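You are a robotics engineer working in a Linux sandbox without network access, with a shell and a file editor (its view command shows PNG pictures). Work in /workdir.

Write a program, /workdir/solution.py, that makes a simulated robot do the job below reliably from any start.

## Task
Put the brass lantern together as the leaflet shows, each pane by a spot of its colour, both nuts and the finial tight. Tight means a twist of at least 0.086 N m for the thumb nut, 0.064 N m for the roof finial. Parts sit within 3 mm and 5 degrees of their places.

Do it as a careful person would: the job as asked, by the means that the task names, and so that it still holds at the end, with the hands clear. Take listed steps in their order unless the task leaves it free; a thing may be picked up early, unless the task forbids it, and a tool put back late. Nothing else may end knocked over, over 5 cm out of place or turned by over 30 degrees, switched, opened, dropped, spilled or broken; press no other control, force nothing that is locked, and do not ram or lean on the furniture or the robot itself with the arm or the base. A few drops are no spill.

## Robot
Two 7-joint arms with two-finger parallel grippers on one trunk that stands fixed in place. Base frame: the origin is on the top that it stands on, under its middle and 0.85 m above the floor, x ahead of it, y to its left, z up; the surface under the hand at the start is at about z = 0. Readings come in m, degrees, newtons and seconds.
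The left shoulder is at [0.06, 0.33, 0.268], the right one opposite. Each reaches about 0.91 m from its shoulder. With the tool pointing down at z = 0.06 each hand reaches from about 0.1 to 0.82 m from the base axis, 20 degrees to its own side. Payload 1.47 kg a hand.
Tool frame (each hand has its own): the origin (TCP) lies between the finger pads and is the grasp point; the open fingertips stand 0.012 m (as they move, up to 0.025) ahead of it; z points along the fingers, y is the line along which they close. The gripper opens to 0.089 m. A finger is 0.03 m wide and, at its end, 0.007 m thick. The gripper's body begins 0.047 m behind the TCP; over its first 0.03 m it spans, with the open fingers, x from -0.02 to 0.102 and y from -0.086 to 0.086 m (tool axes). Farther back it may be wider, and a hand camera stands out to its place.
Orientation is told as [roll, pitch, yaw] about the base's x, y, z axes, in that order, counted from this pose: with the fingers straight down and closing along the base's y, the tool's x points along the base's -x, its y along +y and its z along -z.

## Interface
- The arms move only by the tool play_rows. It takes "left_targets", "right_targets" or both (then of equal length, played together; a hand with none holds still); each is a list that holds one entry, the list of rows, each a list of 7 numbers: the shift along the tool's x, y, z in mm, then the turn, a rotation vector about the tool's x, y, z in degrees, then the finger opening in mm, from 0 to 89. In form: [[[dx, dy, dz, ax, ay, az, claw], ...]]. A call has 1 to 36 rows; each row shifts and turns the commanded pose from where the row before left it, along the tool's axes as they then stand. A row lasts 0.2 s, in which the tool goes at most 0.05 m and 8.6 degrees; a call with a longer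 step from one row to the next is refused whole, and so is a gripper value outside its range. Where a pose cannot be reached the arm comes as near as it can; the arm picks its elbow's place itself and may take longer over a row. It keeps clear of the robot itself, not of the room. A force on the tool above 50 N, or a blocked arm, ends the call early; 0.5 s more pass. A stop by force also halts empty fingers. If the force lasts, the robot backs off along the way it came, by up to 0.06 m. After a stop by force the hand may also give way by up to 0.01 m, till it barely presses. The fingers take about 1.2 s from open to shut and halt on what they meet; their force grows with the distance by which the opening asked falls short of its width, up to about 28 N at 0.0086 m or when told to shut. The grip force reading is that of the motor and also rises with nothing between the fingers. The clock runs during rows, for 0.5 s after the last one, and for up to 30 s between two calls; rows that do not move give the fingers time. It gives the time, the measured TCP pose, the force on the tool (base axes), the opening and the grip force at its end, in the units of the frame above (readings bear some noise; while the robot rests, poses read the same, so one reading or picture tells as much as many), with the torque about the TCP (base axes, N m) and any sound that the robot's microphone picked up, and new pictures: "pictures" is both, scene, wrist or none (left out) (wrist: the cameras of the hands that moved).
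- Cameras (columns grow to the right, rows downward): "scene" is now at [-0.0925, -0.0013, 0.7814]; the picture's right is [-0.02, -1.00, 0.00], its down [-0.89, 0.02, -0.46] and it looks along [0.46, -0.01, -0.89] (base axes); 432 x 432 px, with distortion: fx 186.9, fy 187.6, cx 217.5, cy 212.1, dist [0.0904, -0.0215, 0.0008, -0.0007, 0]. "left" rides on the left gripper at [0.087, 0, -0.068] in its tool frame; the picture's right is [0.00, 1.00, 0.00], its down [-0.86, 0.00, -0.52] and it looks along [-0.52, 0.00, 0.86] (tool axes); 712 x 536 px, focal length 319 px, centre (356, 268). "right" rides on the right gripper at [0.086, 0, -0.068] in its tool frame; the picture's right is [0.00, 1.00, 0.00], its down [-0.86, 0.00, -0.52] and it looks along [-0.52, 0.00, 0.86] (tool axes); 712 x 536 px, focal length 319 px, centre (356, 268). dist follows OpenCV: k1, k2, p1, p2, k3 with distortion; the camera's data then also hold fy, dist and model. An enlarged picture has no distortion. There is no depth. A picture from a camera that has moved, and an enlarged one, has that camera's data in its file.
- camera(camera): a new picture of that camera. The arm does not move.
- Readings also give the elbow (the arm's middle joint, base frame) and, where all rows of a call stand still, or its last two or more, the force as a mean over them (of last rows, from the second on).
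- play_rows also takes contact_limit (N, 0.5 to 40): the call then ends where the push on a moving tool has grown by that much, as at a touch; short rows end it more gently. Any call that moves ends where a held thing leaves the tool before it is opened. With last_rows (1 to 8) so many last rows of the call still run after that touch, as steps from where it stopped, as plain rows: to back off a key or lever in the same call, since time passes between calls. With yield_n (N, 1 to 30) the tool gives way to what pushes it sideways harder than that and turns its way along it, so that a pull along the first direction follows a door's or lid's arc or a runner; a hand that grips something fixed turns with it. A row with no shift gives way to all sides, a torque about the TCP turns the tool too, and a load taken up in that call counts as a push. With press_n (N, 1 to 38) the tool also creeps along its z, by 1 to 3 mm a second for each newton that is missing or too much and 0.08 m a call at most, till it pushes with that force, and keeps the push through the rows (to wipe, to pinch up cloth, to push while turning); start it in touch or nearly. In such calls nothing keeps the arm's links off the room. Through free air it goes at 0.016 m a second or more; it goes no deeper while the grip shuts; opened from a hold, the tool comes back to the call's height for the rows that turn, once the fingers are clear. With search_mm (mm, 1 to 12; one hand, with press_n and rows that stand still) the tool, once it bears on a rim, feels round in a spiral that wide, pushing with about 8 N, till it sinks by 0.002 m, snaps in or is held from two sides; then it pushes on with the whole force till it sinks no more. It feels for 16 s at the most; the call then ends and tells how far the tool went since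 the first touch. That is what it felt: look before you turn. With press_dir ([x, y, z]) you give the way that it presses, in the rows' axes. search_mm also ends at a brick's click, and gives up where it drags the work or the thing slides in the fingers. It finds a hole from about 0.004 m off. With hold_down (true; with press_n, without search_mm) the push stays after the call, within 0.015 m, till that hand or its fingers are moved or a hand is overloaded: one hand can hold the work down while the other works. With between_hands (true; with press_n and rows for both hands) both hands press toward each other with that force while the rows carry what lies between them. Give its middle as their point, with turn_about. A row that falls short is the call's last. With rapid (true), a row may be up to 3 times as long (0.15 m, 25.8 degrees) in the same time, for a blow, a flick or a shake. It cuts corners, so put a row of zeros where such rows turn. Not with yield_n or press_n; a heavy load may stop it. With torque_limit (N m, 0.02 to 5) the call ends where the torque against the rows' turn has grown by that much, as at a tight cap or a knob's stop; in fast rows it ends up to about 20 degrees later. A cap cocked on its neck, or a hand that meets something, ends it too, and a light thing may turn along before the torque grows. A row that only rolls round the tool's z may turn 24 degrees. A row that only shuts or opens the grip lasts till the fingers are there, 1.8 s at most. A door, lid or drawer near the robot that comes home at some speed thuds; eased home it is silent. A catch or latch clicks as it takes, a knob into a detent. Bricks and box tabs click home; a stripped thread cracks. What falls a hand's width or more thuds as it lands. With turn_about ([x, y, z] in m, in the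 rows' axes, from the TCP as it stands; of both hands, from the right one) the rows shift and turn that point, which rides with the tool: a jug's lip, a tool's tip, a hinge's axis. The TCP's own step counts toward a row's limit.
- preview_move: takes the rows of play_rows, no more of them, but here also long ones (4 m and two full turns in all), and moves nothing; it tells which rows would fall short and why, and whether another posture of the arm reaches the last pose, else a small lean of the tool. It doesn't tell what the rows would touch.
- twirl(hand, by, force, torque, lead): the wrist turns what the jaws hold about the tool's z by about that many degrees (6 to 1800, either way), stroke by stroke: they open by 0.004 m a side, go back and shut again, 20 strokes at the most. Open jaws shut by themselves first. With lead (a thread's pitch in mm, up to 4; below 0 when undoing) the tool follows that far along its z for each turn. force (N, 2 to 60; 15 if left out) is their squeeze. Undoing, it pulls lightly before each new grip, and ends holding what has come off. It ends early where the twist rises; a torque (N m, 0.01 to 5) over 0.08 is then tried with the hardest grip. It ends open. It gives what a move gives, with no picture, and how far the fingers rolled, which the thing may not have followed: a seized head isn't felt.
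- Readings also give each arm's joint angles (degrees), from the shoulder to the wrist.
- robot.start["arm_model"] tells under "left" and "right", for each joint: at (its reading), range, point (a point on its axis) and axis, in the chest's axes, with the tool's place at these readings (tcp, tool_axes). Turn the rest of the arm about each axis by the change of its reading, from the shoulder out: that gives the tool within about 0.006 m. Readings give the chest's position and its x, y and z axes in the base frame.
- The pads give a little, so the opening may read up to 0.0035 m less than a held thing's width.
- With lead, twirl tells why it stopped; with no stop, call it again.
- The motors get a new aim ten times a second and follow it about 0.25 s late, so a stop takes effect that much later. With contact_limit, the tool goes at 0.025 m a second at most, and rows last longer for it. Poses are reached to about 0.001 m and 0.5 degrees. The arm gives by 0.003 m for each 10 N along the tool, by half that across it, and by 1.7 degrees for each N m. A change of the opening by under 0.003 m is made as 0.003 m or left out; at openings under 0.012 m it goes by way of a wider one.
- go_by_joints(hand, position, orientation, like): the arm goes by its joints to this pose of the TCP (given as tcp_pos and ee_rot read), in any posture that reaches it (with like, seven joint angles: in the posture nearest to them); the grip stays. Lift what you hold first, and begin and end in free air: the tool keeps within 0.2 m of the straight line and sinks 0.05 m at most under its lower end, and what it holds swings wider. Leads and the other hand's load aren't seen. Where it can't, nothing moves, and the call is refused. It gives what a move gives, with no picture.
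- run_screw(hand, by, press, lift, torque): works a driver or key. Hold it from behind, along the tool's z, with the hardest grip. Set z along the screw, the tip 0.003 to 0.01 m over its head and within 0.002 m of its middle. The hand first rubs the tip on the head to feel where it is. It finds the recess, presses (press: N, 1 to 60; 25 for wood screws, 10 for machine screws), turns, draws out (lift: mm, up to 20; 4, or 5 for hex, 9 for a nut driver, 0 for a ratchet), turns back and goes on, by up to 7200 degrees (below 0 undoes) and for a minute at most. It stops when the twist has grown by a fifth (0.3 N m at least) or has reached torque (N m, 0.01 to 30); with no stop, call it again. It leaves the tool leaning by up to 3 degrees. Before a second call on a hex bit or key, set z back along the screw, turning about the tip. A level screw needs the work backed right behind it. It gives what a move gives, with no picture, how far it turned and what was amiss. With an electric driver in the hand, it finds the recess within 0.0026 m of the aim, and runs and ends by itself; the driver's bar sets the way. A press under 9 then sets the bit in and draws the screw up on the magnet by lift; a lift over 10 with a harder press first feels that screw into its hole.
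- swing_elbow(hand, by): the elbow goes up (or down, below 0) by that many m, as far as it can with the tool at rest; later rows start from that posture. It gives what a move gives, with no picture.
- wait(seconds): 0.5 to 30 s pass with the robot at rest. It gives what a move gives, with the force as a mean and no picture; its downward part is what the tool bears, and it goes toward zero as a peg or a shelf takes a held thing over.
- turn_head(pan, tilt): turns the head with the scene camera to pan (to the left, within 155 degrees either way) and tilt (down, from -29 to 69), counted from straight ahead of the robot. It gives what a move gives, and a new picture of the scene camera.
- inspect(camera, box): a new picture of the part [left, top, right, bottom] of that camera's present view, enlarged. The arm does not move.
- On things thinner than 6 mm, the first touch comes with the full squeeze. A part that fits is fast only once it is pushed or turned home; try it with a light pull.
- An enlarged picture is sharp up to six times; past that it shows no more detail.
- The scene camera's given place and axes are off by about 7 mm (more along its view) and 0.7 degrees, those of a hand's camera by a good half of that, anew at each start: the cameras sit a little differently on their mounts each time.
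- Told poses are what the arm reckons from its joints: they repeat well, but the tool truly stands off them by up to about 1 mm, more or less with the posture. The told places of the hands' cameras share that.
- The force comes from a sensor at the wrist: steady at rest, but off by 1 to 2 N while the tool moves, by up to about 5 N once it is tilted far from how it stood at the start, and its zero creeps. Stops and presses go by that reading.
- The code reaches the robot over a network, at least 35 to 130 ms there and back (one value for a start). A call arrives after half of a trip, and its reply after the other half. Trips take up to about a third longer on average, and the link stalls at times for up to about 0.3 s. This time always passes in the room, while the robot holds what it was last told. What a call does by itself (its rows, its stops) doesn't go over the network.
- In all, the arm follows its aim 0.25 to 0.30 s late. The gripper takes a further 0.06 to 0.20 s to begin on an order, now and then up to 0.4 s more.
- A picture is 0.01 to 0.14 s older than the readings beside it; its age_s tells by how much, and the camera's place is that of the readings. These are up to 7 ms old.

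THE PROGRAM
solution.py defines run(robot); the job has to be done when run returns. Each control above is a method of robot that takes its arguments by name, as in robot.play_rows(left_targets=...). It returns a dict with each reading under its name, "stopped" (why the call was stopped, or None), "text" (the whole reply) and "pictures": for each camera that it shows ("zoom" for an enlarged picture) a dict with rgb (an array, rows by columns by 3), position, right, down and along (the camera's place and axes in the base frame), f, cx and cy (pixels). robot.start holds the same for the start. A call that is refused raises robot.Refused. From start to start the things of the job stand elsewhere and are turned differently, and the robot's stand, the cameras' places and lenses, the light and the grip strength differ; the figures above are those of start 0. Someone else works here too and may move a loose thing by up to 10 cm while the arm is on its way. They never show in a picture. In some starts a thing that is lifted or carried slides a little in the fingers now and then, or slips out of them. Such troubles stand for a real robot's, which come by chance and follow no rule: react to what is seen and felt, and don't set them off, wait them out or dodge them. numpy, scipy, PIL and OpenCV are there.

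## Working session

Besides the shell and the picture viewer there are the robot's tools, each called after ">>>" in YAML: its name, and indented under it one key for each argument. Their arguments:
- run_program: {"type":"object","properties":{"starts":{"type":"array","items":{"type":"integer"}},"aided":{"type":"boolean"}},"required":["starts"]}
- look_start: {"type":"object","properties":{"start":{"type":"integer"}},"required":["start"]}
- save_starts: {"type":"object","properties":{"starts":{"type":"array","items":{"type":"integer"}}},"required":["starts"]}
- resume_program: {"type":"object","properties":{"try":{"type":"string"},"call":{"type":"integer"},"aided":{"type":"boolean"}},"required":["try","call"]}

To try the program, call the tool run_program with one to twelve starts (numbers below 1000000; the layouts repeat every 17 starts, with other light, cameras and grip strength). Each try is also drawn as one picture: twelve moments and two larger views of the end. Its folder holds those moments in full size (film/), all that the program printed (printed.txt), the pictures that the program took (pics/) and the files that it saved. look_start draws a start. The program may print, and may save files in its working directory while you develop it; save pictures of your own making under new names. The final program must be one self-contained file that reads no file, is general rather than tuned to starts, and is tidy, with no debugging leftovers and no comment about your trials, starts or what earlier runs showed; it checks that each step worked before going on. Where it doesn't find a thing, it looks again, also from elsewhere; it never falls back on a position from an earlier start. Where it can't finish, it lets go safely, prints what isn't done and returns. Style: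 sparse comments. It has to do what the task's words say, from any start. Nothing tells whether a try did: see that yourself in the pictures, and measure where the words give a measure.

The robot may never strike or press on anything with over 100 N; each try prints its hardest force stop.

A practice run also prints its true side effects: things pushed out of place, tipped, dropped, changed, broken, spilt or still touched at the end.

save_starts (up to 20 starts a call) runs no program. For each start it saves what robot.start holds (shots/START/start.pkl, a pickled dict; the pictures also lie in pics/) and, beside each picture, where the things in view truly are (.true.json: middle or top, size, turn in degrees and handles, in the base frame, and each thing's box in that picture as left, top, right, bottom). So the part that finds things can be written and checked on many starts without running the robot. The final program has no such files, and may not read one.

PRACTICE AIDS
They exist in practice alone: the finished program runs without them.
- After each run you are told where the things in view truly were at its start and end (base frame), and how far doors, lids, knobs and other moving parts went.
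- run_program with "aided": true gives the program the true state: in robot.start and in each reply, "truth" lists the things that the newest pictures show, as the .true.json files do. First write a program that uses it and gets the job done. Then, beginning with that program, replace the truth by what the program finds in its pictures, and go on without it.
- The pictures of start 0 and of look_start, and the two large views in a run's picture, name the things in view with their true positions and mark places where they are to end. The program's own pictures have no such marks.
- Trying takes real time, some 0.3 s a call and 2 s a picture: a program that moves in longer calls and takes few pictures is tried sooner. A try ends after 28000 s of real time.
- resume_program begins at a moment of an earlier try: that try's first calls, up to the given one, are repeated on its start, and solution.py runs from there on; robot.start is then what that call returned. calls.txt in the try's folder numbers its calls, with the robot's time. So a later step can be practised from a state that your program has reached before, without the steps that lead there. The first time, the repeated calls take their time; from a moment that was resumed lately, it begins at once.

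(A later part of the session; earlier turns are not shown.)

```bash
cd /workdir; cat dev/parts.py dev/find.py
```

```text
from vis import *

# ---------------------------------------------------------------- the kit

BOARD_TOP = 12 * MM
ROD_CIRCLE, PANE_CIRCLE, SPOT_CIRCLE = 66 * MM, 57.2 * MM, 37 * MM
FLOOR, CROWN_SEAT, ROOF_SEAT, SHORT_ROD_TOP, ROD_TOP = 16 * MM, 91 * MM, 99 * MM, 104 * MM, 126 * MM
ROOF_PLATE, NECK_TOP, STUD_TOP = 14.3 * MM, 64.3 * MM, 74.6 * MM
PITCH = 1.
COLOURS = ('red', 'green', 'blue')


def corner(k):
    return spin(60 * k) @ shift(ROD_CIRCLE)


def side(k):
    return spin(60 * k + 30)


def base_solids():
    solids = [lathe([(81, 0), (81, 4.8)], 6), lathe([(78.2, 4.8), (78.2, 16)], 6),
              lathe([(22, 16), (22, 21.5), (19, 21.5), (17.8, 20.3), (17.8, 16.1)], 24)]
    for k in range(6):
        tip = [(2.85, 124.4), (2, 125.6)] if k % 3 == 0 else [(2.85, 100.5), (1, 103.9)]
        solids.append(placed(lathe([(2.85, 16), *tip], 10), corner(k)))
        solids += [placed(box(x, (-22.1, 22.1), (16, 21.7)), side(k)) for x in ((49.2, 53.4), (61.4, 65.4))]
        solids.append(placed(circle(8.85, 16), side(k) @ shift(SPOT_CIRCLE)))
    return solids


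def crown_solids():
    boss = lathe([(3.9, 0), (9.5, 0), (9.5, 8), (3.9, 8), (3.9, .1)], 14)
    bars = [box(x, (-27, 27), (0, 8)) for x in ((46.5, 52.5), (61.7, 67.7))]
    return [placed(boss, corner(k)) for k in range(6)] + [placed(bar, side(k)) for k in range(6) for bar in bars]


def roof_solids():
    dome = [(38 * np.cos(t), 14.3 + 35.6 * np.sin(t)) for t in np.linspace(0, 1.28, 6)]
    return [lathe([(76.6, 0), (76.6, 11.3)], 6), lathe([(78, 11.3), (78, 14.3)], 6), lathe(dome, 24),
            lathe([(11, 48.4), (11, 64.3)]), lathe([(2.9, 64.3), (2.9, 73.4), (1.7, 74.6)], 10),
            *(placed(circle(4.1, 14.3), corner(k)) for k in (0, 3))]


def rests(elevations, step, sweep=360):
    """Orientations in which to look for a part: its axis at these elevations, turned about the vertical."""
    return [turn(UP, yaw) @ turn([1, 0, 0], 90 - up) for up in elevations for yaw in range(0, sweep, step)]


class Kind:
    """A type of part, with its sizes in mm.

    It is gripped across `width` within the `band` of heights above its foot; from above, the fingertips come down to
    the height `tip`. It rights itself from a tilt of `lean` degrees and looks the same every `symmetry` degrees.
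    """

    def __init__(self, name, solids, orientations, width, band, tip, lean=0, symmetry=0, reversible=False,
                 paint='brass'):
        self.name, self.shape, self.orientations, self.paint = name, Shape(*solids), orientations, paint
        self.width, self.band, self.tip, self.lean = width * MM, np.array(band) * MM, tip * MM, lean
        self.symmetry, self.reversible = symmetry, reversible
        self.height = self.shape.points[:, 2].max()
        self.radius = np.linalg.norm(self.shape.points[:, :2], axis=1).max()
        self.middle, self.large = np.array([0, 0, self.height / 2]), self.radius > .05


ANY_WAY = [[np.eye(3)] + rests([55], 45) + rests([0], 15) + rests([25, -25], 30)]
LEVEL = [rests([90], 6, 60)]
BASE = Kind('base', base_solids(), LEVEL, 44, (16, 21.5), 16.6, symmetry=180)
ROOF = Kind('roof', roof_solids(), LEVEL, 22, (49, 64.3), 51, symmetry=180)
CROWN = Kind('crown', crown_solids(), LEVEL, 21.2, (0, 8), -2, symmetry=60, reversible=True)
CUP = Kind('cup', [lathe([(17, 0), (17, 24), (13.3, 24), (11.75, 22.4), (11.75, 3.5)], 24)], ANY_WAY,
           34, (0, 24), 11, lean=15)
CANDLE = Kind('candle', [lathe([(11, 0), (11, 50)], 24), lathe([(.6, 50), (.6, 57)], 6)], ANY_WAY,
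              22, (0, 50), 28, lean=3, paint='wax')
COLUMN = Kind('column', [lathe([(3.6, 8), (3.6, 1), (4.5, 0), (7.45, 0), (7.45, 5.5), (6.3, 8.6), (6.3, 29.5),
                                (7.5, 37.5), (6.3, 45.5), (6.3, 66.4), (7.45, 69.5), (7.45, 75), (4.5, 75),
                                (3.6, 74), (3.6, 67)], 16)],
              [[np.eye(3)], rests([0], 10, 180) + rests([20], 15)], 15, (33, 75), 50, reversible=True)
NUT = Kind('nut', [lathe([(3, 4), (3, 0), (10, 0), (10, 16), (7, 20.8), (1.9, 26)], 12)], ANY_WAY,
           20, (0, 16), 5, lean=18)
FINIAL = Kind('finial', [lathe([(3.3, 4), (3.3, 0), (8.8, 0), (8.8, 12)]),
                         lathe([(8.8, 12), (14.2, 17), (14.2, 28), (5.8, 35)]), lathe([(5.8, 35), (1.8, 44)])],
              ANY_WAY, 28, (17, 28), 12, lean=3)
PANES = {colour: Kind(colour + ' pane', [box(x, (-2, 2), (0, 93)) for x in ((-19.8, 19.8), (-22, -19.8), (19.8, 22))],
                      [rests([90], 10, 180), rests([0], 10, 180) + rests([60, 25], 15)],
                      4, (0, 93), 83, symmetry=180, reversible=True, paint=colour) for colour in COLOURS}
SMALL = [*PANES.values(), COLUMN, CUP, FINIAL, NUT, CANDLE]
KIT = [BASE, ROOF, CROWN, *SMALL, *PANES.values(), *[COLUMN] * 5, NUT]
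ROD_TIPS = Shape(*(placed(lathe([(2.85, 107), (2.85, 124.4), (2, 125.6)], 10), corner(k)) for k in (0, 3)))
ROOF_HOLES = Shape(*(placed(lathe([(4.1, 14.3), (4.1, 14.4)]), corner(k)) for k in (0, 3)))
RACK = Shape(box((-26, 26), (-8, 8), (0, 14)))
RAILS = Shape(*(box((x - 5, x + 5), (-78, 78), (-8, 0)) for x in (-27, 27)))
from parts import *

# ---------------------------------------------------------------- finding things

CELL = 1.5 * MM
AREA = np.array([[.03, -.66], [.57, .66]])
GRID = np.stack(np.meshgrid(*(np.arange(a, b, CELL) for a, b in AREA.T), indexing='ij'), -1)


def white_of(view):
    """Log colour of the grey counter, which makes up much of an overview."""
    log = np.log(view.rgb[::3, ::3].reshape(-1, 3) + 4.)
    log = log[(log[:, 1] > np.log(70)) & (log.max(1) < np.log(245))]
    warmth = log[:, 0] - log[:, 2]
    grey = log[np.abs(warmth - np.percentile(warmth, 25)) < .06]
    return np.median(grey - grey[:, 1:2], axis=0)


def paints(view, white):
    """Masks of the kit's materials, by colour ratios that shadows leave alone."""
    rgb = cv2.GaussianBlur(view.rgb.astype(np.float32), (0, 0), 1.)
    r, g, b = (np.log(rgb + 4) - white.astype(np.float32)).transpose(2, 0, 1)
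    gold, warmth = g - b - .8 * (r - g), r - b
    masks = dict(brass=(gold > .4) & (r > g) & (r - g < .75), red=(r - g > .4) & (gold < 0), green=g - r > .25,
                 blue=(b - g > .2) & (b - r > .15), wood=(gold > .08) & (gold < .4) & (warmth > .4))
    wax = (warmth < .42) & (gold > .05) & (gold < .25) & (rgb[..., 1] > 50)
    masks['wax'] = cv2.morphologyEx(wax.astype(np.uint8), cv2.MORPH_OPEN, np.ones((5, 5), np.uint8)) > 0
    masks['ground'] = masks['wood'] | (np.abs(warmth) < .12) & (np.abs(gold) < .05) & (rgb[..., 1] < 200)
    return masks


def silhouette(canvas, shape, T, to_pixels):
    for points, faces in shape.solids:
        if faces:
            hull = cv2.convexHull((to_pixels(apply(T, points)) * 8).clip(-1e5, 1e5).round().astype(np.int32))
            cv2.fillConvexPoly(canvas, hull, 1, shift=3)
    return canvas


def from_above(view, image, z):
    """The image as it falls on the level z, with rows along x and columns along y."""
    at = view.project(np.dstack([GRID[::8, ::8], np.full(GRID[::8, ::8].shape[:2], z)]))
    rows, columns = np.nonzero(((at > -200) & (at < view.size + 200)).all(2))
    if len(rows) < 20:
        return np.zeros(GRID.shape[:2], np.float32)
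    H = cv2.findHomography(np.c_[columns, rows] * 8., at[rows, columns])[0]
    return cv2.warpPerspective(image.astype(np.float32), H, GRID.shape[1::-1],
                               flags=cv2.INTER_LINEAR | cv2.WARP_INVERSE_MAP)


class Board:
    """The wooden board; its frame has x across it and y along it."""

    def __init__(self, views):
        wood = np.max([from_above(view, view.masks['wood'], BOARD_TOP) for view in views], axis=0) > .5
        wood = cv2.morphologyEx(wood.astype(np.uint8), cv2.MORPH_OPEN, np.ones((7, 7), np.uint8))
        labels = cv2.connectedComponents(cv2.dilate(wood, np.ones((15, 15), np.uint8)))[1] * wood
        cells = GRID[labels == np.bincount(labels[labels > 0], minlength=1).argmax()]
        corners = cv2.boxPoints(cv2.minAreaRect(cells.astype(np.float32)))
        across = min(corners[1] - corners[0], corners[2] - corners[1], key=np.linalg.norm)
        R = turn(UP, heading(across * np.sign(across[0])))
        low, high = np.percentile(cells @ R[:2, :2], [.3, 99.7], axis=0)
        self.half = (high - low) / 2 + MM
        self.pose = frame(R, R @ np.r_[(low + high) / 2, 0])

    def inside(self, points):
        """How far points lie within the board's rim (below 0: beyond it)."""
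        return (self.half - np.abs(apply(inv(self.pose), points)[..., :2])).min(-1)

    def level(self, points, margin=-3 * MM):
        return np.where(self.inside(points) > -margin, BOARD_TOP, 0.)

    def rest(self, kind, R, xy):
        """Pose of a part that rests in orientation R with its middle over xy."""
        T = frame(R, np.r_[xy, 0] - R @ kind.middle)
        points = apply(T, kind.shape.cloud)
        return shift(z=(self.level(points) - points[:, 2]).max()) @ T


def evidence(view, paint, known):
    """Per pixel: 1 where unexplained paint shows, -1 on bare ground, 0 where neither can be told."""
    covered = np.zeros(view.rgb.shape[:2], np.uint8)
    for shape, T in (*view.blockers, *known):
        silhouette(covered, shape, T, view.project)
    covered = cv2.dilate(covered, np.ones((7, 7), np.uint8)) > 0
    return np.where(covered, 0, np.where(view.masks[paint], 1., -1. * view.masks['ground'])).astype(np.float32)


def agreement(kind, T, views, images):
    """How well a part's silhouettes match the paint in the views' evidence, from 0 to 1."""
    painted, told = 0, 30
    for view, image in zip(views, images):
        if view.shows(apply(T, kind.middle)):
            body = silhouette(np.zeros(image.shape, np.uint8), kind.shape, T, view.project)
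            inside, around = image[body > 0], image[halo(body, 1.5 * MM / view.pixel_size(T[:3, 3])) > 0]
            painted += (inside > 0).sum()
            told += (inside != 0).sum() + .2 * (inside == 0).sum() + (around > 0).sum()
    return painted / told


def halo(body, gap):
    inner, outer = (cv2.dilate(body, np.ones((2 * int(k * gap) + 1,) * 2, np.uint8)) for k in (1.3, 4.5))
    return outer - inner


def candidates(kind, views, images, board, orientations, zone, seeds):
    """For each blob of paint within the zone, the poses whose silhouettes best cover it, one for each slope."""
    top = .02 if kind.large else np.median([np.ptp(kind.shape.points @ R[2]) for R in orientations])
    z = BOARD_TOP + top / 2
    layers = [from_above(view, image, z + dz * top) for dz in ((0, -.4, .4) if top > .04 else (0,))
              for view, image in zip(views, images)]
    paint = sum(m.clip(0) for m in layers) / np.maximum(sum(np.abs(m) for m in layers), 1)
    size = int(kind.radius / CELL)
    heat = zone * (cv2.blur(paint, (2 * size,) * 2) - cv2.blur(paint, (3 * size + 12,) * 2))
    reach = 8 + int(max(kind.radius, kind.height / 2 * (top < .04)) / CELL / 2)
    span = int(1.15 * np.linalg.norm(kind.shape.points - kind.middle, axis=1).max() / CELL) + 18
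    maps = [np.pad(m, span + reach) for m in layers[:len(views)]]
    found = []
    while len(found) < seeds and heat.max() > .03:
        i, j = np.unravel_index(heat.argmax(), heat.shape)
        cv2.circle(heat, (int(j), int(i)), size + 8, 0, -1)
        windows = [m[i:i + 2 * (span + reach) + 1, j:j + 2 * (span + reach) + 1] for m in maps]
        windows = [(view, w) for view, w in zip(views, windows) if (w[span:-span, span:-span] > 0).any()]
        here = []
        for R in orientations:
            T = board.rest(kind, R, GRID[i, j])
            gain, area = np.zeros((2 * reach + 1,) * 2, np.float32), 1
            for view, window in windows:
                def to_cells(points):
                    ground = view.eye + (points - view.eye) * (z - view.eye[2]) / (points[:, 2:] - view.eye[2])
                    return ((ground[:, :2] - GRID[i, j]) / CELL + span)[:, ::-1]
                body = silhouette(np.zeros((2 * span + 1,) * 2, np.float32), kind.shape, T, to_cells)
                template = np.dstack([body, -halo(body, 1)])
                x, y, w, h = cv2.boundingRect(template.any(2).astype(np.uint8))
                part = window[y:y + h + 2 * reach, x:x + w + 2 * reach]
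                gain += cv2.matchTemplate(np.dstack([part, part.clip(0)]), template[y:y + h, x:x + w], cv2.TM_CCORR)
                area += body.sum()
            step = np.array(np.unravel_index(gain.argmax(), gain.shape)) - reach
            here.append((gain.max() / np.sqrt(area * max(len(windows), 1)), R, GRID[i, j] + step * CELL))
        here.sort(key=lambda h: -h[0])
        best = {round(abs(R[2, 2]), 1): (gain, R, xy) for gain, R, xy in here[::-1] if gain > .6 * here[0][0] > 0}
        found.append([board.rest(kind, R, xy) for _, R, xy in sorted(best.values(), key=lambda h: -h[0])])
    return [guesses for guesses in found if guesses]


def variants(kind, T):
    """Poses whose silhouettes look much like that of T."""
    if kind in (CUP, CANDLE, NUT) and T[2, 2] < .9:
        return [T, T @ shift(z=kind.height) @ frame(DOWN)]
    return [T]


def merit(shape, T, views, others=()):
    """Length (m) of the shape's visible edges that the pictures bear out, less a charge for all of them."""
    total = 0.
    for view in views:
        points, directions = view.outline(shape, T, 4000, others)
        if len(points):
            offsets, clear = view.edges(*view.across(apply(T, points), directions @ T[:3, :3].T), 3)
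            total += ((clear * np.exp(-.5 * (offsets / 1.2) ** 2)).max(1) - .35).sum() * 2 * view.pixel_size(T[:3, 3])
    return total


def sixth(kind, T, views, others=()):
    """The base and the roof look alike every 60 degrees, but for the long rods and their holes."""
    marks = {BASE: ROD_TIPS, ROOF: ROOF_HOLES}.get(kind)
    if marks is None:
        return T
    return max((T @ spin(a) for a in (0, 60, -60)), key=lambda P: merit(marks, P, views, others))


def refine(kind, guesses, views, others=(), level=None, reach=6 * MM):
    """The best fit of a loose part that may lie or lean in any way, and the share of its edges found."""
    views = [view for view in views if view.shows(apply(guesses[0], kind.middle), 0)]
    others = [(shape, T) for shape, T in others if np.linalg.norm((T - guesses[0])[:2, 3]) < .13]
    fits = []
    for T in guesses:
        tilt = 1.5 if T[2, 2] > .998 and not kind.large else 15
        fits.append(fit(kind.shape, T, views, spread(8, (tilt, tilt, 5 if kind.symmetry else .5)), reach, others,
                        shift(*kind.middle), None if kind.large else level, 500 if kind.large else 200))
    T, share = max(fits, key=lambda f: merit(kind.shape, f[0], views, others))
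    return sixth(kind, T, views, others), share


def find(wanted, views, board, known, zone):
    """(kind, pose) pairs for as many of the wanted kinds as can be told, beside the known (shape, pose) pairs."""
    wanted, known, found = list(wanted), list(known), []
    for kinds, tier in (([BASE], 0), ([ROOF], 0), ([CROWN], 0), (SMALL, 0), (SMALL, -1)):
        fits = []
        for kind in (kind for kind in kinds if kind in wanted):
            images = [evidence(view, kind.paint, known) for view in views]
            for guesses in candidates(kind, views, images, board, kind.orientations[tier], zone, wanted.count(kind) + 3):
                if agreement(kind, guesses[0], views, images) > .3:
                    guesses = [T for guess in guesses for T in variants(kind, guess)]
                    T, share = refine(kind, guesses, views, known, board.level)
                    fits.append((share * agreement(kind, T, views, images), share, kind, T))
        for _, share, kind, T in sorted(fits, key=lambda f: -f[0]):
            if kind in wanted:
                match = agreement(kind, T, views, [evidence(view, kind.paint, known) for view in views])
                find.log.append((kind.name, apply(T, kind.middle), share, match))
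                if match > .45 and share * match > .25:
                    wanted.remove(kind)
                    known.append((kind.shape, T))
                    found.append((kind, T))
    return found
find.log=[]
```

```bash
cd /workdir; cat dev/arm.py dev/plan.py
```

```text
from find import *

# ---------------------------------------------------------------- the arms

SHUT = 0.
WIDE = 89 * MM


class Setback(Exception):
    """A step did not go as planned."""


def fingertip(width):
    """How far the fingertips stand ahead of the TCP."""
    return np.sqrt(.055 ** 2 - (width / 2 - .0089) ** 2) - .03


def hand_blocks(width):
    """Blocks that hold one half of the hand, each as (low, high) corners in the tool frame."""
    y, z = width / 2, fingertip(width)
    return np.array([[(-.016, y, z - .04), (.016, y + .0065, z)],
                     [(-.009, y, z - .04), (.009, y + .0135, z - .009)],
                     [(-.012, y - .002, z - .06), (.012, y + .022, z - .036)],
                     [(-.012, y - .002, z - .07), (.012, y + .036, z - .048)],
                     [(-.015, 0, z - .1), (.015, .056 + .34 * width, z - .06)],
                     [(-.028, 0, -.08), (.028, .05, -.047)],
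                     [(-.039, 0, -.2), (.039, .05, -.07)],
                     [(-.06, 0, -.13), (0, .02, -.086)],
                     [(0, 0, -.11), (.11, .022, -.06)]])


@functools.cache
def hand_shape(width_mm, blocks=9):
    halves = hand_blocks(width_mm * MM)[:blocks].transpose(0, 2, 1) / MM
    return Shape(*(box(x, ys, z) for x, y, z in halves for ys in (y, -y[::-1])))


class Arm:
    def __init__(self, robot, name):
        self.robot, self.name, self.side = robot, name, 1 if name == 'left' else -1
        model = robot.start['arm_model'][name]
        chest = frame(np.transpose(robot.start['chest axes']), robot.start['chest position'])
        self.zero, self.limits = np.radians(model['at']), np.radians(model['range']).T + [[.07], [-.07]]
        self.points, self.axes = apply(chest, model['point']), unit(model['axis']) @ chest[:3, :3].T
        self.home = chest @ frame(Rotation.from_matrix(np.transpose(model['tool_axes'])).as_matrix(), model['tcp'])
        self.shoulder = self.points[1]
        self.mount, self.white = np.eye(4), None
        self.aim, self.claw, self.holding = np.eye(4), WIDE, None
        self.read(robot.start)
        self.camera = inv(self.pose) @ camera_pose(robot.start['pictures'][name])

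    def forward(self, joints):
        """Tool pose, and a point and the direction of each joint's axis."""
        R, t, points, axes = np.eye(3), np.zeros(3), [], []
        turns = Rotation.from_rotvec(self.axes * (joints - self.zero)[:, None]).as_matrix()
        for step, point, axis in zip(turns, self.points, self.axes):
            points.append(R @ point + t)
            axes.append(R @ axis)
            R, t = R @ step, t + R @ (point - step @ point)
        return frame(R, t) @ self.home, np.array(points), np.array(axes)

    def solve(self, T, seed=None):
        """Joint angles that reach T with the elbow up, or None."""
        if seed is None:
            azimuth = heading(T[:3, 3] - .2 * T[:3, 2] - self.shoulder)
            level = align(T[:3, 2], -UP) @ T[:3, 0]
            seed = np.radians([-self.side * azimuth, -20, 0, 120, 0, 70, wrap(self.side * (heading(level) - azimuth))])
        joints = seed.copy()
        for _ in range(60):
            P, points, axes = self.forward(joints)
            error = np.r_[(T - P)[:3, 3], .3 * Rotation.from_matrix(T[:3, :3] @ P[:3, :3].T).as_rotvec()]
            J = np.vstack([np.cross(axes, P[:3, 3] - points).T, .3 * axes.T])
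            inverse = J.T @ np.linalg.inv(J @ J.T + 1e-4 * np.eye(6))
            step = inverse @ error - (np.eye(7) - inverse @ J) @ (joints * [0, 0, .5, 0, .15, 0, 0])
            joints += step * min(1, .3 / np.abs(step).max())
            joints[:6] = joints[:6].clip(*self.limits[:, :6])
            if np.abs(step).max() < .003:
                break
        joints[6] = np.radians(wrap(np.degrees(joints[6])))
        return joints if np.linalg.norm(error) < MM and abs(joints[6]) < self.limits[1, 6] else None

    def links(self, joints):
        """Points along the middle of the wrist and forearm, and of the upper arm and foot."""
        T, points, axes = self.forward(joints)
        wrist, elbow = points[5], points[3]
        bend = wrist - axes[4] * (axes[4] @ (wrist - elbow))
        fore = [apply(T, [0, 0, -.1]), points[6], wrist, bend, elbow]
        upper = [elbow, self.shoulder, self.shoulder * [1, 1, 0]]
        return [np.vstack([np.linspace(a, b, 8) for a, b in zip(line, line[1:])]) for line in (fore, upper)]

    def read(self, reply):
        roll, pitch, yaw = reply[self.name + '_ee_rot']
        self.pose = frame(tool_axes(yaw, pitch, roll), reply[self.name + '_tcp_pos'])
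        self.width, self.joints = reply[self.name + '_width'], np.radians(reply[self.name + '_joint angles'])
        self.force = np.array(reply[self.name + '_ft_force'])
        off, turned = apart(self.aim, self.pose)
        if reply['stopped'] or off > 1.5 * MM or turned > 1:
            self.aim = self.pose
        if self.holding and self.width < max(self.holding - 8 * MM, .4 * MM):
            self.holding = None
            raise Setback('the part slipped out of the fingers')
        return reply

    def call(self, control, **arguments):
        try:
            return self.read(getattr(self.robot, control)(**arguments))
        except self.robot.Refused as refusal:
            self.aim = self.pose
            raise Setback(str(refusal))

    def play(self, steps, **options):
        rows = [[*(step[:3] / MM), *np.degrees(step[3:]), self.claw / MM] for step in steps]
        return self.call('play_rows', **{self.name + '_targets': [np.array(rows).tolist()]}, **options)

    def line(self, T, pace=.03, touch=None):
        """Go straight to T. With `touch` (N), stop at a contact and return False."""
        start, whole = self.aim, untwist(inv(self.aim) @ T)
        count = int(max(np.linalg.norm(whole[:3]) / pace, np.degrees(np.linalg.norm(whole[3:])) / 7)) + 1
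        poses = [start @ twist(whole * k / count) for k in range(count + 1)]
        for k in range(0, count, 36):
            part = poses[k:k + 37]
            self.aim = part[-1]
            reply = self.play([untwist(inv(a) @ b) for a, b in zip(part, part[1:])],
                              **({'contact_limit': touch} if touch else {}))
            if reply['stopped'] and touch:
                return False
            if reply['stopped'] or apart(self.pose, part[-1])[0] > 6 * MM:
                log('short', {k: v for k, v in reply.items() if not k.startswith(('left_', 'right_', 'chest', 'head', 'text', 'pict'))})
                raise Setback(reply['stopped'] or 'the arm fell short')
        return True

    def jump(self, T, joints):
        self.aim = T
        angles = Rotation.from_matrix(T[:3, :3] @ DOWN).as_euler('xyz', degrees=True)
        reply = self.call('go_by_joints', hand=self.name, position=T[:3, 3].tolist(), orientation=angles.tolist(),
                          like=np.degrees(joints).tolist())
        if reply['stopped']:
            raise Setback(reply['stopped'])

    def fingers(self, opening):
        self.claw, self.holding = min(opening, WIDE), None
        self.play([np.zeros(6)])

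    def view(self, box):
        picture = self.robot.inspect(camera=self.name, box=box)['pictures']['zoom']
        view = View(picture, self.mount, [(hand_shape(round(self.width / MM), 6), self.pose)])
        if self.white is None:
            self.white = white_of(view)
        view.masks = paints(view, self.white)
        return view

    def zoom(self, points, margin=12 * MM):
        """An enlarged picture of the place where these points are."""
        camera = self.robot.start['pictures'][self.name]
        p = apply(inv(self.pose @ self.camera @ self.mount), points)
        centre, depth = np.array([camera['cx'], camera['cy']]), p[:, 2:].clip(.03)
        low, high = ((p[:, :2] - margin) / depth).min(0), ((p[:, :2] + margin) / depth).max(0)
        half = centre * np.clip(((high - low) / 2 * camera['f'] / centre).max(), 1 / 6, 1)
        middle = ((low + high) / 2 * camera['f'] + centre).clip(half, 2 * centre - half)
        return self.view(np.r_[middle - half, middle + half].round().astype(int).tolist())
from arm import *

# ---------------------------------------------------------------- planning

STANDOFF = .045
RELEASE = 7 * MM
FAR_LIMIT = .125


class Grasp:
    """A tool pose in a part's frame; `slope` is the angle by which a grasp from the side leans to the part's top."""

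    def __init__(self, pose, width, cost=0., slope=None, slack=7 * MM):
        self.pose, self.width, self.cost, self.slope, self.opening = pose, width, cost, slope, width + 2 * slack


@functools.cache
def top_grasps(kind):
    if kind is CROWN:
        places = [side(k) @ shift(PANE_CIRCLE) @ spin(a) for k in range(6) for a in (90, -90)]
    else:
        places = [spin(a) for a in range(0, 360, 180 if kind in PANES.values() else 10)]
    tilts = (0, 15, -15, 25, -25) if kind in (COLUMN, CANDLE, CUP) else (0,)
    back = shift(z=-fingertip(kind.width - 2 * MM))
    return [Grasp(P @ shift(z=kind.tip) @ frame(turn([0, 1, 0], tilt) @ DOWN) @ back, kind.width,
                  cost + abs(tilt) / 10, slack=slack * MM)
            for P in places for tilt in tilts for slack, cost in ((7, 0), (3.5, 2))]


@functools.cache
def side_grasps(kind):
    """Grasps across a round part that lies with its x axis up."""
    grasps, radius = [], kind.width / 2
    line = np.outer(np.arange(kind.band[0], kind.band[1], MM), UP)
    for slope, gap in itertools.product((-30, -15, 0, 15, 20, 30, 35), (1.5 * MM, 4 * MM)):
        R = turn([0, 1, 0], -90 - slope)
        across = gap - radius + .016 * np.sin(np.radians(abs(slope)))
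        tilt = np.radians(lean_for(kind, slope))
        best = []
        for along in np.arange(0, kind.height + .02, MM):
            tip = frame(R, (across, 0, along))
            x, _, z = apply(inv(tip), line).T
            touched = line[(np.abs(x) < .015) & (z < -1.5 * MM), 2]
            heel = apply(tip, [-.016, 0, 0]) + [min(radius, .009), 0, 0]
            if len(touched) > 5 and (slope < 15 or heel @ [np.sin(tilt), 0, np.cos(tilt)] > 2.5 * MM):
                best.append((abs(touched.mean() - kind.band.mean()) / .01 + 8 / len(touched), along, tip))
        if best:
            cost, _, tip = min(best)
            for roll, flip, (slack, extra) in itertools.product((0, -12, 12, -24, 24), (0, 180), ((6, 0), (3.5, 2))):
                grasps.append(Grasp(spin(roll) @ tip @ shift(z=-fingertip(kind.width)) @ spin(flip), kind.width,
                                    cost + extra + abs(roll) / 10, None if flip else slope, slack * MM))
    return grasps


def lean_for(kind, slope):
    """Tilt at which a part held from the side is set down, so that the hand stays clear of the ground."""
    return np.clip(35 - slope, 0, kind.lean)


def clearance(T, width, points):
    """Least gap between the points and the hand on its way along its z axis to T."""
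    p = apply(inv(T), points)
    p = p[(np.abs(p[:, :2]) < .19).all(1) & (p[:, 2] < .1)]
    p[:, 1] = np.abs(p[:, 1])
    low, high = hand_blocks(width).transpose(1, 0, 2)
    low[:, 2], high[0, 2] = -1, high[0, 2] - 4 * MM
    p, low, high = (a.astype(np.float32).T for a in (p, low, high))
    return np.maximum(low[..., None] - p[:, None], p[:, None] - high[..., None]).max(0).min(initial=1)


def resting_pose(arm):
    return frame(tool_axes(100 * arm.side), arm.shoulder + [.28, .27 * arm.side, .09])


class Planner:
    """Finds an arm, a grasp and a goal for one part, clear of the obstacle points."""

    def __init__(self, arms, board, obstacles, hang=0.):
        self.arms, self.board, self.obstacles = arms, board, obstacles
        self.height = obstacles[:, 2].max() + .05 + hang
        self.tree = cKDTree(obstacles)
        self.trunk = np.vstack([np.linspace(arm.shoulder * [1, 1, 0], arm.shoulder, 8) for arm in arms]
                               + [np.linspace([-.04, 0, 0], [-.08, 0, .8], 20)])
        self.idle = {arm: cKDTree(np.vstack([self.trunk, other.links(other.solve(resting_pose(other)))[1]]))
                     for arm, other in (arms, arms[::-1])}
        self.known = {}

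    def beyond(self, points):
        """How far points reach over the board's far edge, behind which the counter is crowded."""
        return apply(inv(self.board.pose), points)[:, 0].max() - self.board.half[0]

    def hand_cost(self, T, width, opening, own=np.zeros((0, 3))):
        key = (T[:3] + 1e-6).round(4).tobytes(), opening
            corners = np.vstack([apply(T, hand_shape(round(w / MM)).points) for w in (width, opening)])
            cost, over = np.inf, self.beyond(corners)
            if (corners[:, 2] - self.board.level(corners, 0)).min() > .5 * MM and over < FAR_LIMIT:
                near = self.obstacles[self.tree.query_ball_point(apply(T, [.02, 0, -.06]), .17)]
                gap = min(clearance(T, opening, np.vstack([near, own])), clearance(T, opening, self.trunk) - .07)
                if gap > 1.5 * MM:
                    cost = 4 * max(1 - gap / .015, 0) ** 2 + max(over - .02, 0) / .025
            self.known[key] = cost

    def arm_cost(self, arm, T):
        key = (T[:3] + 1e-6).round(4).tobytes(), arm
            self.known[key] = np.inf
            joints = arm.solve(T)
            raised = None if joints is None else arm.solve(shift(z=max(self.height - T[2, 3], 0)) @ T, joints)
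            if raised is not None and abs(raised[6] - joints[6]) < 1:
                links = np.vstack([arm.links(q)[0] for q in (joints, raised)])
                gap = min(links[:, 2].min() - BOARD_TOP - .05, self.tree.query(links[3:])[0].min() - .05,
                          FAR_LIMIT - .05 - self.beyond(links), self.idle[arm].query(links)[0].min() - .105)
                if gap > 0:
                    reach = np.linalg.norm((T[:3, 3] - arm.shoulder)[:2])
                    self.known[key] = (3 * max(1 - gap / .03, 0) + ((reach - .38) / .2) ** 2 + abs(joints[4]) / 2
                                       + 3 * max(abs(joints[6]) - 2.5, 0) + 8 * max(joints[3] - 2.85, 0)
                                       + 3 * max(.6 - raised[3], 0))

    def best(self, kind, pose, grasps, goals, shunned, busy):
        """The cheapest (arm, grasp, goal), where goals(grasp) gives (cost, pose of the part) pairs; or None."""
        own = apply(pose, kind.shape.cloud[kind.shape.cloud[:, 2] > kind.tip + .01]) if kind is BASE else np.zeros((0, 3))
        picks = []
        for grasp in grasps:
            T = pose @ grasp.pose
            cost = grasp.cost + self.hand_cost(T, grasp.width, grasp.opening, own)
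            if cost < np.inf:
                picks += [(cost + self.arm_cost(arm, T) + .5 * (arm is not busy)
                           + sum(5 for a, P in shunned if a is arm and apart(P, T)[1] < 12), arm, grasp)
                          for arm in self.arms]
        least, choice = np.inf, None
        for cost, arm, grasp in sorted(picks, key=lambda p: p[0]):
            if cost + 1 >= least:
                break
            for extra, goal in goals(grasp):
                T = goal @ grasp.pose
                total = cost + extra
                if total < least:
                    total += self.hand_cost(T, grasp.width, grasp.width + RELEASE)
                if total < least:
                    total += self.arm_cost(arm, T) + .1 * abs(wrap(heading(T[:3, 0]) - heading((pose @ grasp.pose)[:3, 0]))) / 90
                if total < least:
                    least, choice = total, (arm, grasp, goal)
        return choice

    def spots(self, near, room, count=14):
        """Free places on the board as (cost, point), the roomy and near ones first."""
        x, y = (np.arange(.03 - half, half - .029, .01) for half in self.board.half)
        points = apply(self.board.pose, [(a, b, BOARD_TOP) for a in x for b in y])
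        free = cKDTree(self.obstacles[self.obstacles[:, 2] > BOARD_TOP + MM, :2]).query(points[:, :2])[0]
        cost = np.linalg.norm(points - near, axis=1) / .3 + 3 * np.maximum(1 - (free - room) / .04, 0)
        cost += np.where(free > room, 0, np.inf) + np.maximum(.05 - self.board.inside(points), 0) / .02
        found = []
        while len(found) < count and cost.min() < np.inf:
            found.append((cost.min(), points[cost.argmin()]))
            cost[np.linalg.norm(points - found[-1][1], axis=1) < .03] = np.inf
        return found
```

```bash
cd /workdir; cat dev/job.py dev/dbg.py
```

```text
from plan import *

# ---------------------------------------------------------------- the job

OVERVIEW = [136, 0, 576, 331]
TOUCH = 4.


class Part:
    def __init__(self, kind):
        self.kind, self.pose, self.seat = kind, None, None

    @property
    def cloud(self):
        return apply(self.pose, self.kind.shape.cloud)


def canonical(kind, T):
    """The same placement, with a reversible part's top up and a round part's x axis as high as can be."""
    if kind.reversible and T[2, 2] < 0:
        T = T @ shift(z=kind.height) @ frame(DOWN)
    return T if kind.symmetry else T @ spin(heading(T[2]))


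class Job:
    def __init__(self, robot):
        self.arms = [Arm(robot, 'left'), Arm(robot, 'right')]
        self.parts = [Part(kind) for kind in KIT]
        self.base = self.parts[0]
        self.base.seat = np.eye(4)
        self.board, self.busy, self.colours = None, None, None
        self.fixtures, self.shunned = np.zeros((0, 3)), []

    # ---- what is known

    def solids(self, *but):
        return [(p.kind.shape, p.pose) for p in self.parts if p.pose is not None and p not in but]

    def obstacles(self, *but):
        return np.vstack([self.fixtures, *(apply(T, shape.cloud) for shape, T in self.solids(*but))])

    def seated(self, *kinds):
        return [p for p in self.parts if p.seat is not None and (p.kind in kinds or not kinds)]

    def move_lantern(self, part, pose):
        for p in self.seated():
            p.pose = pose @ inv(part.seat) @ p.seat

    # ---- moving about

    def travel(self, arm, T, load=np.zeros((0, 3))):
        """Take the hand, and the load points that ride with it, over everything to T."""
        if self.busy not in (arm, None):
            self.rest(self.busy)
        self.busy = arm
        body = np.vstack([hand_shape(round(arm.width / MM)).points, load])
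        ceiling = self.obstacles()[:, 2].max(initial=.13)

        def raised(P, height):
            return shift(z=max(height - apply(P, body)[:, 2].min(), 0)) @ P

        def drawn_in(P):
            return shift(min(self.board.pose[0, 3] + self.board.half[0] - P[0, 3], 0)) @ P if self.board else P

        joints = arm.solve(T)
        for margin in (.025, .05, .08, .12):
            start, end = raised(arm.aim, ceiling + margin), raised(T, ceiling + margin)
            first = arm.solve(drawn_in(start), arm.joints)
            last = None if joints is None else arm.solve(drawn_in(end), joints)
            if last is None:
                raise Setback('out of reach')
            way = np.linspace(arm.joints if first is None else first, last, 12)
            if min(apply(arm.forward(q)[0], body)[:, 2].min() for q in way) > ceiling + .018:
                break
        arm.line(start)
        arm.line(drawn_in(start))
        legs = int(np.abs(way[-1] - way[0])[[0, 2, 3]].max() / 1.1) + 1
        for between in np.linspace(way[0], last, legs + 1)[1:-1]:
            arm.jump(arm.forward(between)[0], between)
        arm.jump(drawn_in(end), last)
        arm.line(end)
        arm.line(raised(T, ceiling + .02), .01)
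        if not arm.line(T, .005, TOUCH):
            raise Setback('something is in the way')

    def rest(self, arm):
        self.busy = None
        self.travel(arm, resting_pose(arm))
        self.busy = None

    # ---- looking

    def overview(self, places):
        views = []
        for arm in self.arms:
            for x, y, yaw in places:
                self.travel(arm, frame(tool_axes(yaw * arm.side, 20), (x, y * arm.side, .335)))
                views.append(arm.view(OVERVIEW))
                views[-1].arm = arm
        return views

    def calibrate(self, arm):
        """Work out how the hand's camera sits, from views of the base all round."""
        base, views = self.base, []
        for yaw, height in ((20, .27), (110, .21), (200, .27), (290, .21)):
            R = tool_axes(arm.side * (yaw - 30))
            self.travel(arm, frame(R, np.r_[base.pose[:2, 3], height] - .03 * R[:, 0]))
            views.append(arm.zoom(base.cloud, 2 * MM))
        for reach in (10 * MM, 2 * MM):
            fits = [fit(BASE.shape, base.pose, [view], spread(6, 2), reach, self.solids(base)) for view in views]
            seen = [inv(view.pose) @ T for view, (T, _) in zip(views, fits)]

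            def misfit(x):
                mount, pose = twist(x[:6]), base.pose @ twist(x[6:])
                points = apply(pose, BASE.shape.cloud)
                return np.concatenate([x[:6] / spread(4, .5), [(self.board.level(points) - points[:, 2]).max() / (.2 * MM)],
                                       *(untwist(inv(pose) @ view.told @ mount @ T) / spread(.5, .15)
                                         for view, T in zip(views, seen))])
            result = least_squares(misfit, np.zeros(12), x_scale=MM)
            arm.mount, base.pose = twist(result.x[:6]), base.pose @ twist(result.x[6:])
            for view in views:
                view.pose = view.told @ arm.mount
        log('calib', arm.name, result.x[:6] / spread(1, 1), base.pose[:3, 3], [round(s, 2) for _, s in fits], np.abs(result.fun).max())
        if np.abs(result.fun).max() > 6 or min(share for _, share in fits) < .35:
            raise Setback('the base did not stay in place')

    def search(self, views):
        """Check the loose parts against these views and look for those that are not where they were."""
        for part in self.parts:
            if part.pose is not None and part.seat is None:
                others = self.solids(part)
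                T, share = refine(part.kind, [part.pose], views, others, self.board.level)
                match = agreement(part.kind, T, views, [evidence(view, part.kind.paint, others) for view in views])
                if share * match < .2 or apart(T, part.pose)[0] > 8 * MM:
                    part.pose = None
        lost = [part for part in self.parts if part.pose is None]
        log('views', views=views)
        zone = self.board.inside(np.dstack([GRID, GRID[..., 0]])) > -.15
        for kind, T in find([part.kind for part in lost], views, self.board, self.solids(), zone):
            next(p for p in lost if p.kind is kind and p.pose is None).pose = canonical(kind, T)
        log('search', [(p.kind.name, None if p.pose is None else (apply(p.pose, p.kind.middle).round(3).tolist(), round(angle(p.pose[:3, 2], UP)))) for p in lost if len(lost) < 9 or p.pose is None or p.pose[2, 2] < .995])

    def survey(self):
        self.search(self.overview([(.36, .32, 12), (.36, .07, 0)]))

    def get_ready(self):
        for arm in self.arms:
            self.rest(arm)
        views = self.overview([(.36, .32, 12), (.36, .07, 0)])
        self.board = Board(views)
        zone = self.board.inside(np.dstack([GRID, GRID[..., 0]])) > -.05
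        self.base.pose = find([BASE], [views[1], views[3]], self.board, [], zone)[0][1]
        for arm in self.arms[::-1]:
            self.calibrate(arm)
        for view in views:
            view.pose = view.told @ view.arm.mount
        self.board = Board(views)
        self.search(views)
        self.colours = self.spot_colours(views)
        self.fixtures = self.find_fixtures()
        log('board', self.board.pose[:2, 3], self.board.half, self.colours)

    def spot_colours(self, views):
        """The colour of the spot by each side of the base; facing sides share one."""
        votes = np.zeros((3, 3))
        for k, view in itertools.product(range(6), views):
            points = apply(self.base.pose @ side(k) @ shift(SPOT_CIRCLE), circle(4, 16)[0])
            x, y = view.project(points[view.shows(points)]).round().astype(int).T
            votes[k % 3] += [view.masks[colour][y, x].sum() for colour in COLOURS]
        order = max(itertools.permutations(range(3)), key=lambda order: votes[range(3), order].sum())
        return [COLOURS[i] for i in order] * 2

    def find_fixtures(self):
        """Points of the board's rim, of the racks under the panes and of the rails under the crown."""
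        corners = self.board.half * [[1, 1], [1, -1], [-1, -1], [-1, 1], [1, 1]]
        rim = np.vstack([np.linspace(a, b, 150) for a, b in zip(corners, corners[1:])])
        points = [apply(self.board.pose, np.c_[rim, np.full(len(rim), BOARD_TOP - 2 * MM)])]
        for part in self.parts:
            if part.pose is not None and part.kind in PANES.values():
                points.append(apply(part.pose, RACK.cloud))
            if part.pose is not None and part.kind is CROWN:
                points.append(apply(frame(self.board.pose[:3, :3], part.pose[:3, 3]), RAILS.cloud))
        return np.vstack(points)

    def sight(self, arm, part, views=()):
        """Measure a loose part anew from where the hand is; returns the view."""
        view, others = arm.zoom(part.cloud), self.solids(part)
        T, share = refine(part.kind, variants(part.kind, part.pose), [view, *views], others, self.board.level)
        match = agreement(part.kind, T, [view], [evidence(view, part.kind.paint, others)])
        log('sight', part.kind.name, apply(T, part.kind.middle), 'd', apply(T, part.kind.middle) - apply(part.pose, part.kind.middle), 'tilt', angle(T[:3, 2], UP), share, match, show=(view, part.kind.shape, T))
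        if share * match < .2:
            raise Lost(f'the {part.kind.name} is not where it was')
        part.pose = T
        return view

    def sight_lantern(self, arm, held=None):
        """Measure the lantern anew by its uppermost large part."""
        anchor = [p for kind in (BASE, CROWN, ROOF) for p in self.seated(kind)][-1]
        view = arm.zoom(anchor.cloud, 2 * MM)
        T, share = fit(anchor.kind.shape, anchor.pose, [view], spread((4, 4, 1), (.2, .2, 2)), 5 * MM,
                       self.solids(anchor))
        log('lantern', anchor.kind.name, T[:3, 3], 'd', untwist(inv(anchor.pose) @ T) / spread(1, 1), share, show=(view, anchor.kind.shape, T))
        if share < .3:
            raise Lost('the lantern is not where it was')
        self.move_lantern(anchor, T)
        return view

    def sight_hold(self, arm, part, held):
        """Measure how a part sits in the hand."""
        part.pose = arm.pose @ held
        view = arm.zoom(part.cloud, 4 * MM)
        prior = spread((2, .7, 2), (3, 3, 2) if part.kind.large else (.7, 3, .5))
        T, share = fit(part.kind.shape, part.pose, [view], prior, 4 * MM, pivot=inv(held) @ shift(z=.015))
        log('hold', part.kind.name, untwist(inv(arm.pose) @ T @ inv(held)) / spread(1, 1), share, arm.width, arm.force, show=(view, part.kind.shape, T))
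        part.pose = T
        return inv(arm.pose) @ T

    # ---- handling

    def pick(self, arm, part, grasp, views=()):
        if self.busy not in (arm, None):
            self.rest(self.busy)
        arm.fingers(grasp.opening)
        planned = part.pose @ grasp.pose
        self.travel(arm, planned @ shift(z=-STANDOFF))
        self.sight(arm, part, views)
        if not part.kind.symmetry:
            part.pose = part.pose @ spin(heading((inv(part.pose) @ planned)[:3, 1]) - heading(grasp.pose[:3, 1]))
        T = part.pose @ grasp.pose
        if apart(T, planned)[1] > 15:
            raise Setback(f'the {part.kind.name} lies otherwise than it seemed')
        arm.line(T @ shift(z=5 * MM - STANDOFF), .01)
        if not arm.line(T, .004, TOUCH) and apart(arm.pose, T)[0] > 3 * MM:
            raise Setback(f'the hand met something above the {part.kind.name}')
        arm.fingers(SHUT)
        log('grip', part.kind.name, arm.width, untwist(inv(T) @ arm.pose) / spread(1, 1), arm.force)
        if not max(grasp.width - 5 * MM, .4 * MM) < arm.width < grasp.width + 2 * MM:
            raise Lost(f'the fingers missed the {part.kind.name}')
        arm.holding, part.pose = grasp.width, None
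        arm.line(shift(z=.02) @ arm.aim, .008)
        return inv(grasp.pose)

    def carry(self, arm, part, held, goal):
        part.pose = None
        self.travel(arm, goal @ inv(held), apply(held, part.kind.shape.points))

    def let_go(self, arm, grasp):
        arm.fingers(grasp.width + RELEASE)
        arm.line(arm.aim @ shift(z=-STANDOFF), .01)

    def lower(self, arm, T, entry):
        """Come down onto T from `entry` above it; returns by how much the hand stopped short."""
        arm.line(shift(z=entry + 8 * MM) @ T, .01)
        arm.line(shift(z=entry + 4 * MM) @ T, .003)
        log('above', untwist(inv(arm.aim) @ arm.pose) / spread(1, 1))
        free = arm.line(shift(z=-3 * MM) @ T, .003, TOUCH)
        log('lowered', free, untwist(inv(T) @ arm.pose) / spread(1, 1), arm.force)
        return arm.pose[2, 3] - T[2, 3]

    def set_down(self, arm, part, grasp, held, goal):
        self.carry(arm, part, held, shift(z=.03) @ goal)
        held = self.sight_hold(arm, part, held)
        self.lower(arm, goal @ inv(held), 4 * MM)
        self.let_go(arm, grasp)
        R = align(goal[:3, 2], UP) @ goal[:3, :3] if goal[2, 2] > .8 else goal[:3, :3]
        part.pose = canonical(part.kind, self.board.rest(part.kind, R, apply(goal, part.kind.middle * [1, 1, goal[2, 2] < .8])[:2]))

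    def insert(self, arm, part, grasp, held, seat, entry):
        self.carry(arm, part, held, shift(z=entry + .015) @ self.base.pose @ seat)
        held = self.sight_hold(arm, part, held)
        if part.kind is not ROOF:
            self.sight_lantern(arm)
        short = self.lower(arm, self.base.pose @ seat @ inv(held), entry)
        if part.kind in (NUT, FINIAL):
            for _ in range(6):
                reply = arm.call('twirl', hand=arm.name, by=1440, force=15, torque=.12, lead=PITCH)
                log('twirl', arm.pose[:3, 3], (self.base.pose @ seat @ inv(held))[:3, 3], {k: v for k, v in reply.items() if not k.startswith(('left_', 'right_', 'chest', 'head', 'text', 'pict'))})
                arm.holding = None
                if reply['stopped']:
                    break
        self.let_go(arm, grasp)
        part.pose, part.seat = self.base.pose @ seat, seat
        view = arm.zoom(part.cloud)
        T, share = fit(part.kind.shape, part.pose, [view], spread(2, (1, 1, 1)), 4 * MM, self.solids(part))
        log('seated', part.kind.name, short, untwist(inv(part.pose) @ T) / spread(1, 1), share, show=(view, part.kind.shape, T))

    def seats(self, kind):
        """The free seats for a kind in the base's frame, each with the height above it at which it is entered."""
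        if kind is COLUMN:
            seats = [(corner(k) @ shift(z=FLOOR), (ROD_TOP if k % 3 == 0 else SHORT_ROD_TOP) - FLOOR) for k in range(6)]
        elif kind is NUT:
            seats = [(corner(k) @ shift(z=ROOF_SEAT + ROOF_PLATE), ROD_TOP - ROOF_SEAT - ROOF_PLATE) for k in (0, 3)]
        elif kind in PANES.values():
            seats = [(side(k) @ shift(PANE_CIRCLE, 0, FLOOR) @ spin(90), ROOF_SEAT - FLOOR)
                     for k in range(6) if self.colours[k] == kind.paint]
        else:
            z, top = {CUP: (FLOOR, FLOOR + 6 * MM), CANDLE: (FLOOR + 3.5 * MM, FLOOR + CUP.height),
                      CROWN: (CROWN_SEAT, ROD_TOP), ROOF: (ROOF_SEAT, ROD_TOP),
                      FINIAL: (ROOF_SEAT + NECK_TOP, ROOF_SEAT + STUD_TOP)}[kind]
            seats = [(shift(z=z), top - z)]
        return [(T, entry) for T, entry in seats if all(apart(T, p.seat)[0] > .01 for p in self.seated(kind))]

    def examine(self, part):
        """Two close views from above of a part that does not stand upright."""
        middle = apply(part.pose, part.kind.middle)
        planner = Planner(self.arms, self.board, self.obstacles())
        height = self.obstacles()[:, 2].max() + .05
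        options = []
        for arm, yaw in itertools.product(self.arms, range(0, 360, 30)):
            for pitch, aside in ((0, 0.), (0, .05), (-15, .02)):
                R = tool_axes(yaw, pitch)
                T = frame(R, np.r_[middle[:2], height] + aside * unit(R[:, 0] * [1, 1, 0]))
                eye = (T @ arm.camera)[:3, 3]
                blocked = hidden(eye, part.cloud[::5], np.vstack([apply(P, s.triangles) for s, P in self.solids(part) if apart(P, part.pose)[0] < .2] + [np.zeros((0, 3, 3))])).mean()
                options.append((planner.hand_cost(T, arm.width, arm.width) + planner.arm_cost(arm, T) + 10 * blocked + 10 * aside + (arm is not self.busy), arm, T, eye))
        views, eyes = [], []
        for _ in range(2):
            _, arm, T, eye = min(options, key=lambda o: o[0] + sum(max(35 - angle(o[3] - middle, e - middle), 0) / 5 for e in eyes))
            self.travel(arm, T)
            views.append(self.sight(arm, part, views))
            eyes.append(eye)
        part.pose = canonical(part.kind, part.pose)
        return views

    def advance(self, part):
        """Bring a part to its seat, or else into a better position for that."""
        kind = part.kind
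        views = self.examine(part) if part.pose[2, 2] < .98 else []
        planner = Planner(self.arms, self.board, self.obstacles(part), kind.tip)

        def plan(grasps, goals):
            return planner.best(kind, part.pose, grasps, goals, self.shunned, self.busy)

        seats = [(T @ spin(a), entry) for T, entry in self.seats(kind) for a in range(0, 360, kind.symmetry or 10)]
        goals = [(0, self.base.pose @ T) for T, _ in seats]
        choice = plan(top_grasps(kind), lambda grasp: goals) if part.pose[2, 2] > .7 else None
        if choice:
            arm, grasp, goal = choice
            log('plan seat', kind.name, arm.name, heading(-(part.pose @ grasp.pose)[:3, 0]), heading(-(goal @ grasp.pose)[:3, 0]))
            seat, entry = next(s for s, (_, T) in zip(seats, goals) if T is goal)
            return self.insert(arm, part, grasp, self.pick(arm, part, grasp, views), seat, entry)
        spots = planner.spots(part.pose[:3, 3], .035)

        def standing(grasp):
            R = turn(grasp.pose[:3, 1], -lean_for(kind, grasp.slope))
            return [(cost, shift(*(point - [0, 0, (kind.shape.points @ R[2]).min()])) @ spin(a) @ frame(R))
                    for cost, point in spots for a in range(0, 360, 20)]

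        choice = plan([g for g in side_grasps(kind) if g.slope is not None and g.slope + kind.lean > 30], standing)
        if not choice:
            raise Setback(f'no way to take the {kind.name}')
        arm, grasp, goal = choice
        log('plan stand', kind.name, arm.name, grasp.slope, (part.pose @ grasp.pose)[:3, 2], goal[:3, 3], (goal @ grasp.pose)[:3, 2])
        self.set_down(arm, part, grasp, self.pick(arm, part, grasp, views), goal)

    def fit_one(self, kind):
        part = next(p for p in self.parts if p.kind is kind and p.seat is None)
        for _ in range(3):
            self.advance(part)
            if part.seat is not None:
                break


class Lost(Setback):
    """Something is not where it was thought to be."""


STEPS = [CUP, CANDLE, *[COLUMN] * 6, CROWN, *PANES.values(), *PANES.values(), ROOF, NUT, NUT, FINIAL]
"""dev harness: logging, overlays, state saving for resume"""
import os; os.environ['OMP_NUM_THREADS']='1'
import sys,time,pickle,builtins,traceback
import numpy as np, cv2
cv2.setNumThreads(1)
np.set_printoptions(precision=4,suppress=True,linewidth=200)
ST=dict(n=0,calls=0,t=0)
def fmt(a):
    if isinstance(a,(float,np.floating)): return '%.4g'%a
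    if isinstance(a,np.ndarray): return '['+' '.join('%.4f'%x if np.abs(a).max()<1 and len(a)<4 else '%.1f'%x for x in a.ravel())+']'
    if isinstance(a,list): return '['+' '.join(fmt(x) for x in a)+']'
    return str(a)
def log(*a,show=None,views=None):
    tag=''
    if views: return pickle.dump([dict(rgb=v.rgb,told=v.told,pose=v.pose,f=v.f,centre=v.centre,white=v.white,hand=v.hand) for v in views],open('views%04d.pkl'%ST['calls'],'wb'))
    if show:
        from vis import apply
        view,shape,T=show; im=(255*(view.rgb/255.)**.8).astype(np.uint8); p,_=view.outline(shape,T,500)
        for x,y in view.project(apply(T,p)): cv2.circle(im,(int(round(x)),int(round(y))),0 if len(p)>300 else 1,(0,255,255),-1)
        ST['n']+=1; tag='#%d'%ST['n']; cv2.imwrite('o%03d.jpg'%ST['n'],im[...,::-1],[1,88])
    print('%d/%.0f'%(ST['calls'],ST['t']),*map(fmt,a),tag,flush=True)
builtins.log=log
class Proxy:
    def __init__(s,r): s._r=r; s.start=r.start; s.Refused=r.Refused
    def __getattr__(s,n):
        f=getattr(s._r,n)
        def g(**k):
            ST['calls']+=1; r=f(**k); ST['t']=r.get('t',ST['t'])
            if r.get('stopped') and n!='twirl': log('  stop',n,r['stopped'][:150].replace('the force on the tool changed by as much as was asked; the commanded pose now lies on the row','TOUCH|').split('|')[0])
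            for key in r:
                if 'sound' in key or 'heard' in key: log('  sound',r[key])
            return r
        return g
import job as J
_view=J.Arm.view
def view(self,box):
    v=_view(self,box); v.white=self.white; v.hand=(round(self.width*1000),self.pose); return v
J.Arm.view=view
def load_views(f):
    out=[]
    for d in pickle.load(open(f,'rb')):
        T=d['told']; v=J.View(dict(rgb=d['rgb'],right=T[:3,0],down=T[:3,1],along=T[:3,2],position=T[:3,3],f=d['f'],cx=d['centre'][0]+.5,cy=d['centre'][1]+.5),blockers=[(J.hand_shape(d['hand'][0],6),d['hand'][1])])
        v.pose=d['pose']; v.masks=J.paints(v,d['white']); out.append(v)
    return out
KINDS=[J.BASE,J.ROOF,J.CROWN,*J.SMALL]
def save(job):
    d=dict(ST=dict(ST),start=job.arms[0].robot.start,job={k:v for k,v in job.__dict__.items() if k not in('arms','parts','base','busy','shunned')},busy=job.arms.index(job.busy) if job.busy else None,
      parts=[{k:v for k,v in p.__dict__.items() if k!='kind'} for p in job.parts],arms=[{k:v for k,v in a.__dict__.items() if k!='robot'} for a in job.arms])
    pickle.dump(d,open('state%04d.pkl'%ST['calls'],'wb')); log('SAVED',time.process_time())
def load(robot,f):
    d=pickle.load(open(f,'rb')); ST.update(d['ST']); now=robot.start; robot.start=d['start']; job=J.Job(robot); job.__dict__.update(d['job'])
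    for p,x in zip(job.parts,d['parts']): p.__dict__.update(x)
    for a,x in zip(job.arms,d['arms']): a.__dict__.update(x)
    job.busy=None if d['busy'] is None else job.arms[d['busy']]
    return job
```

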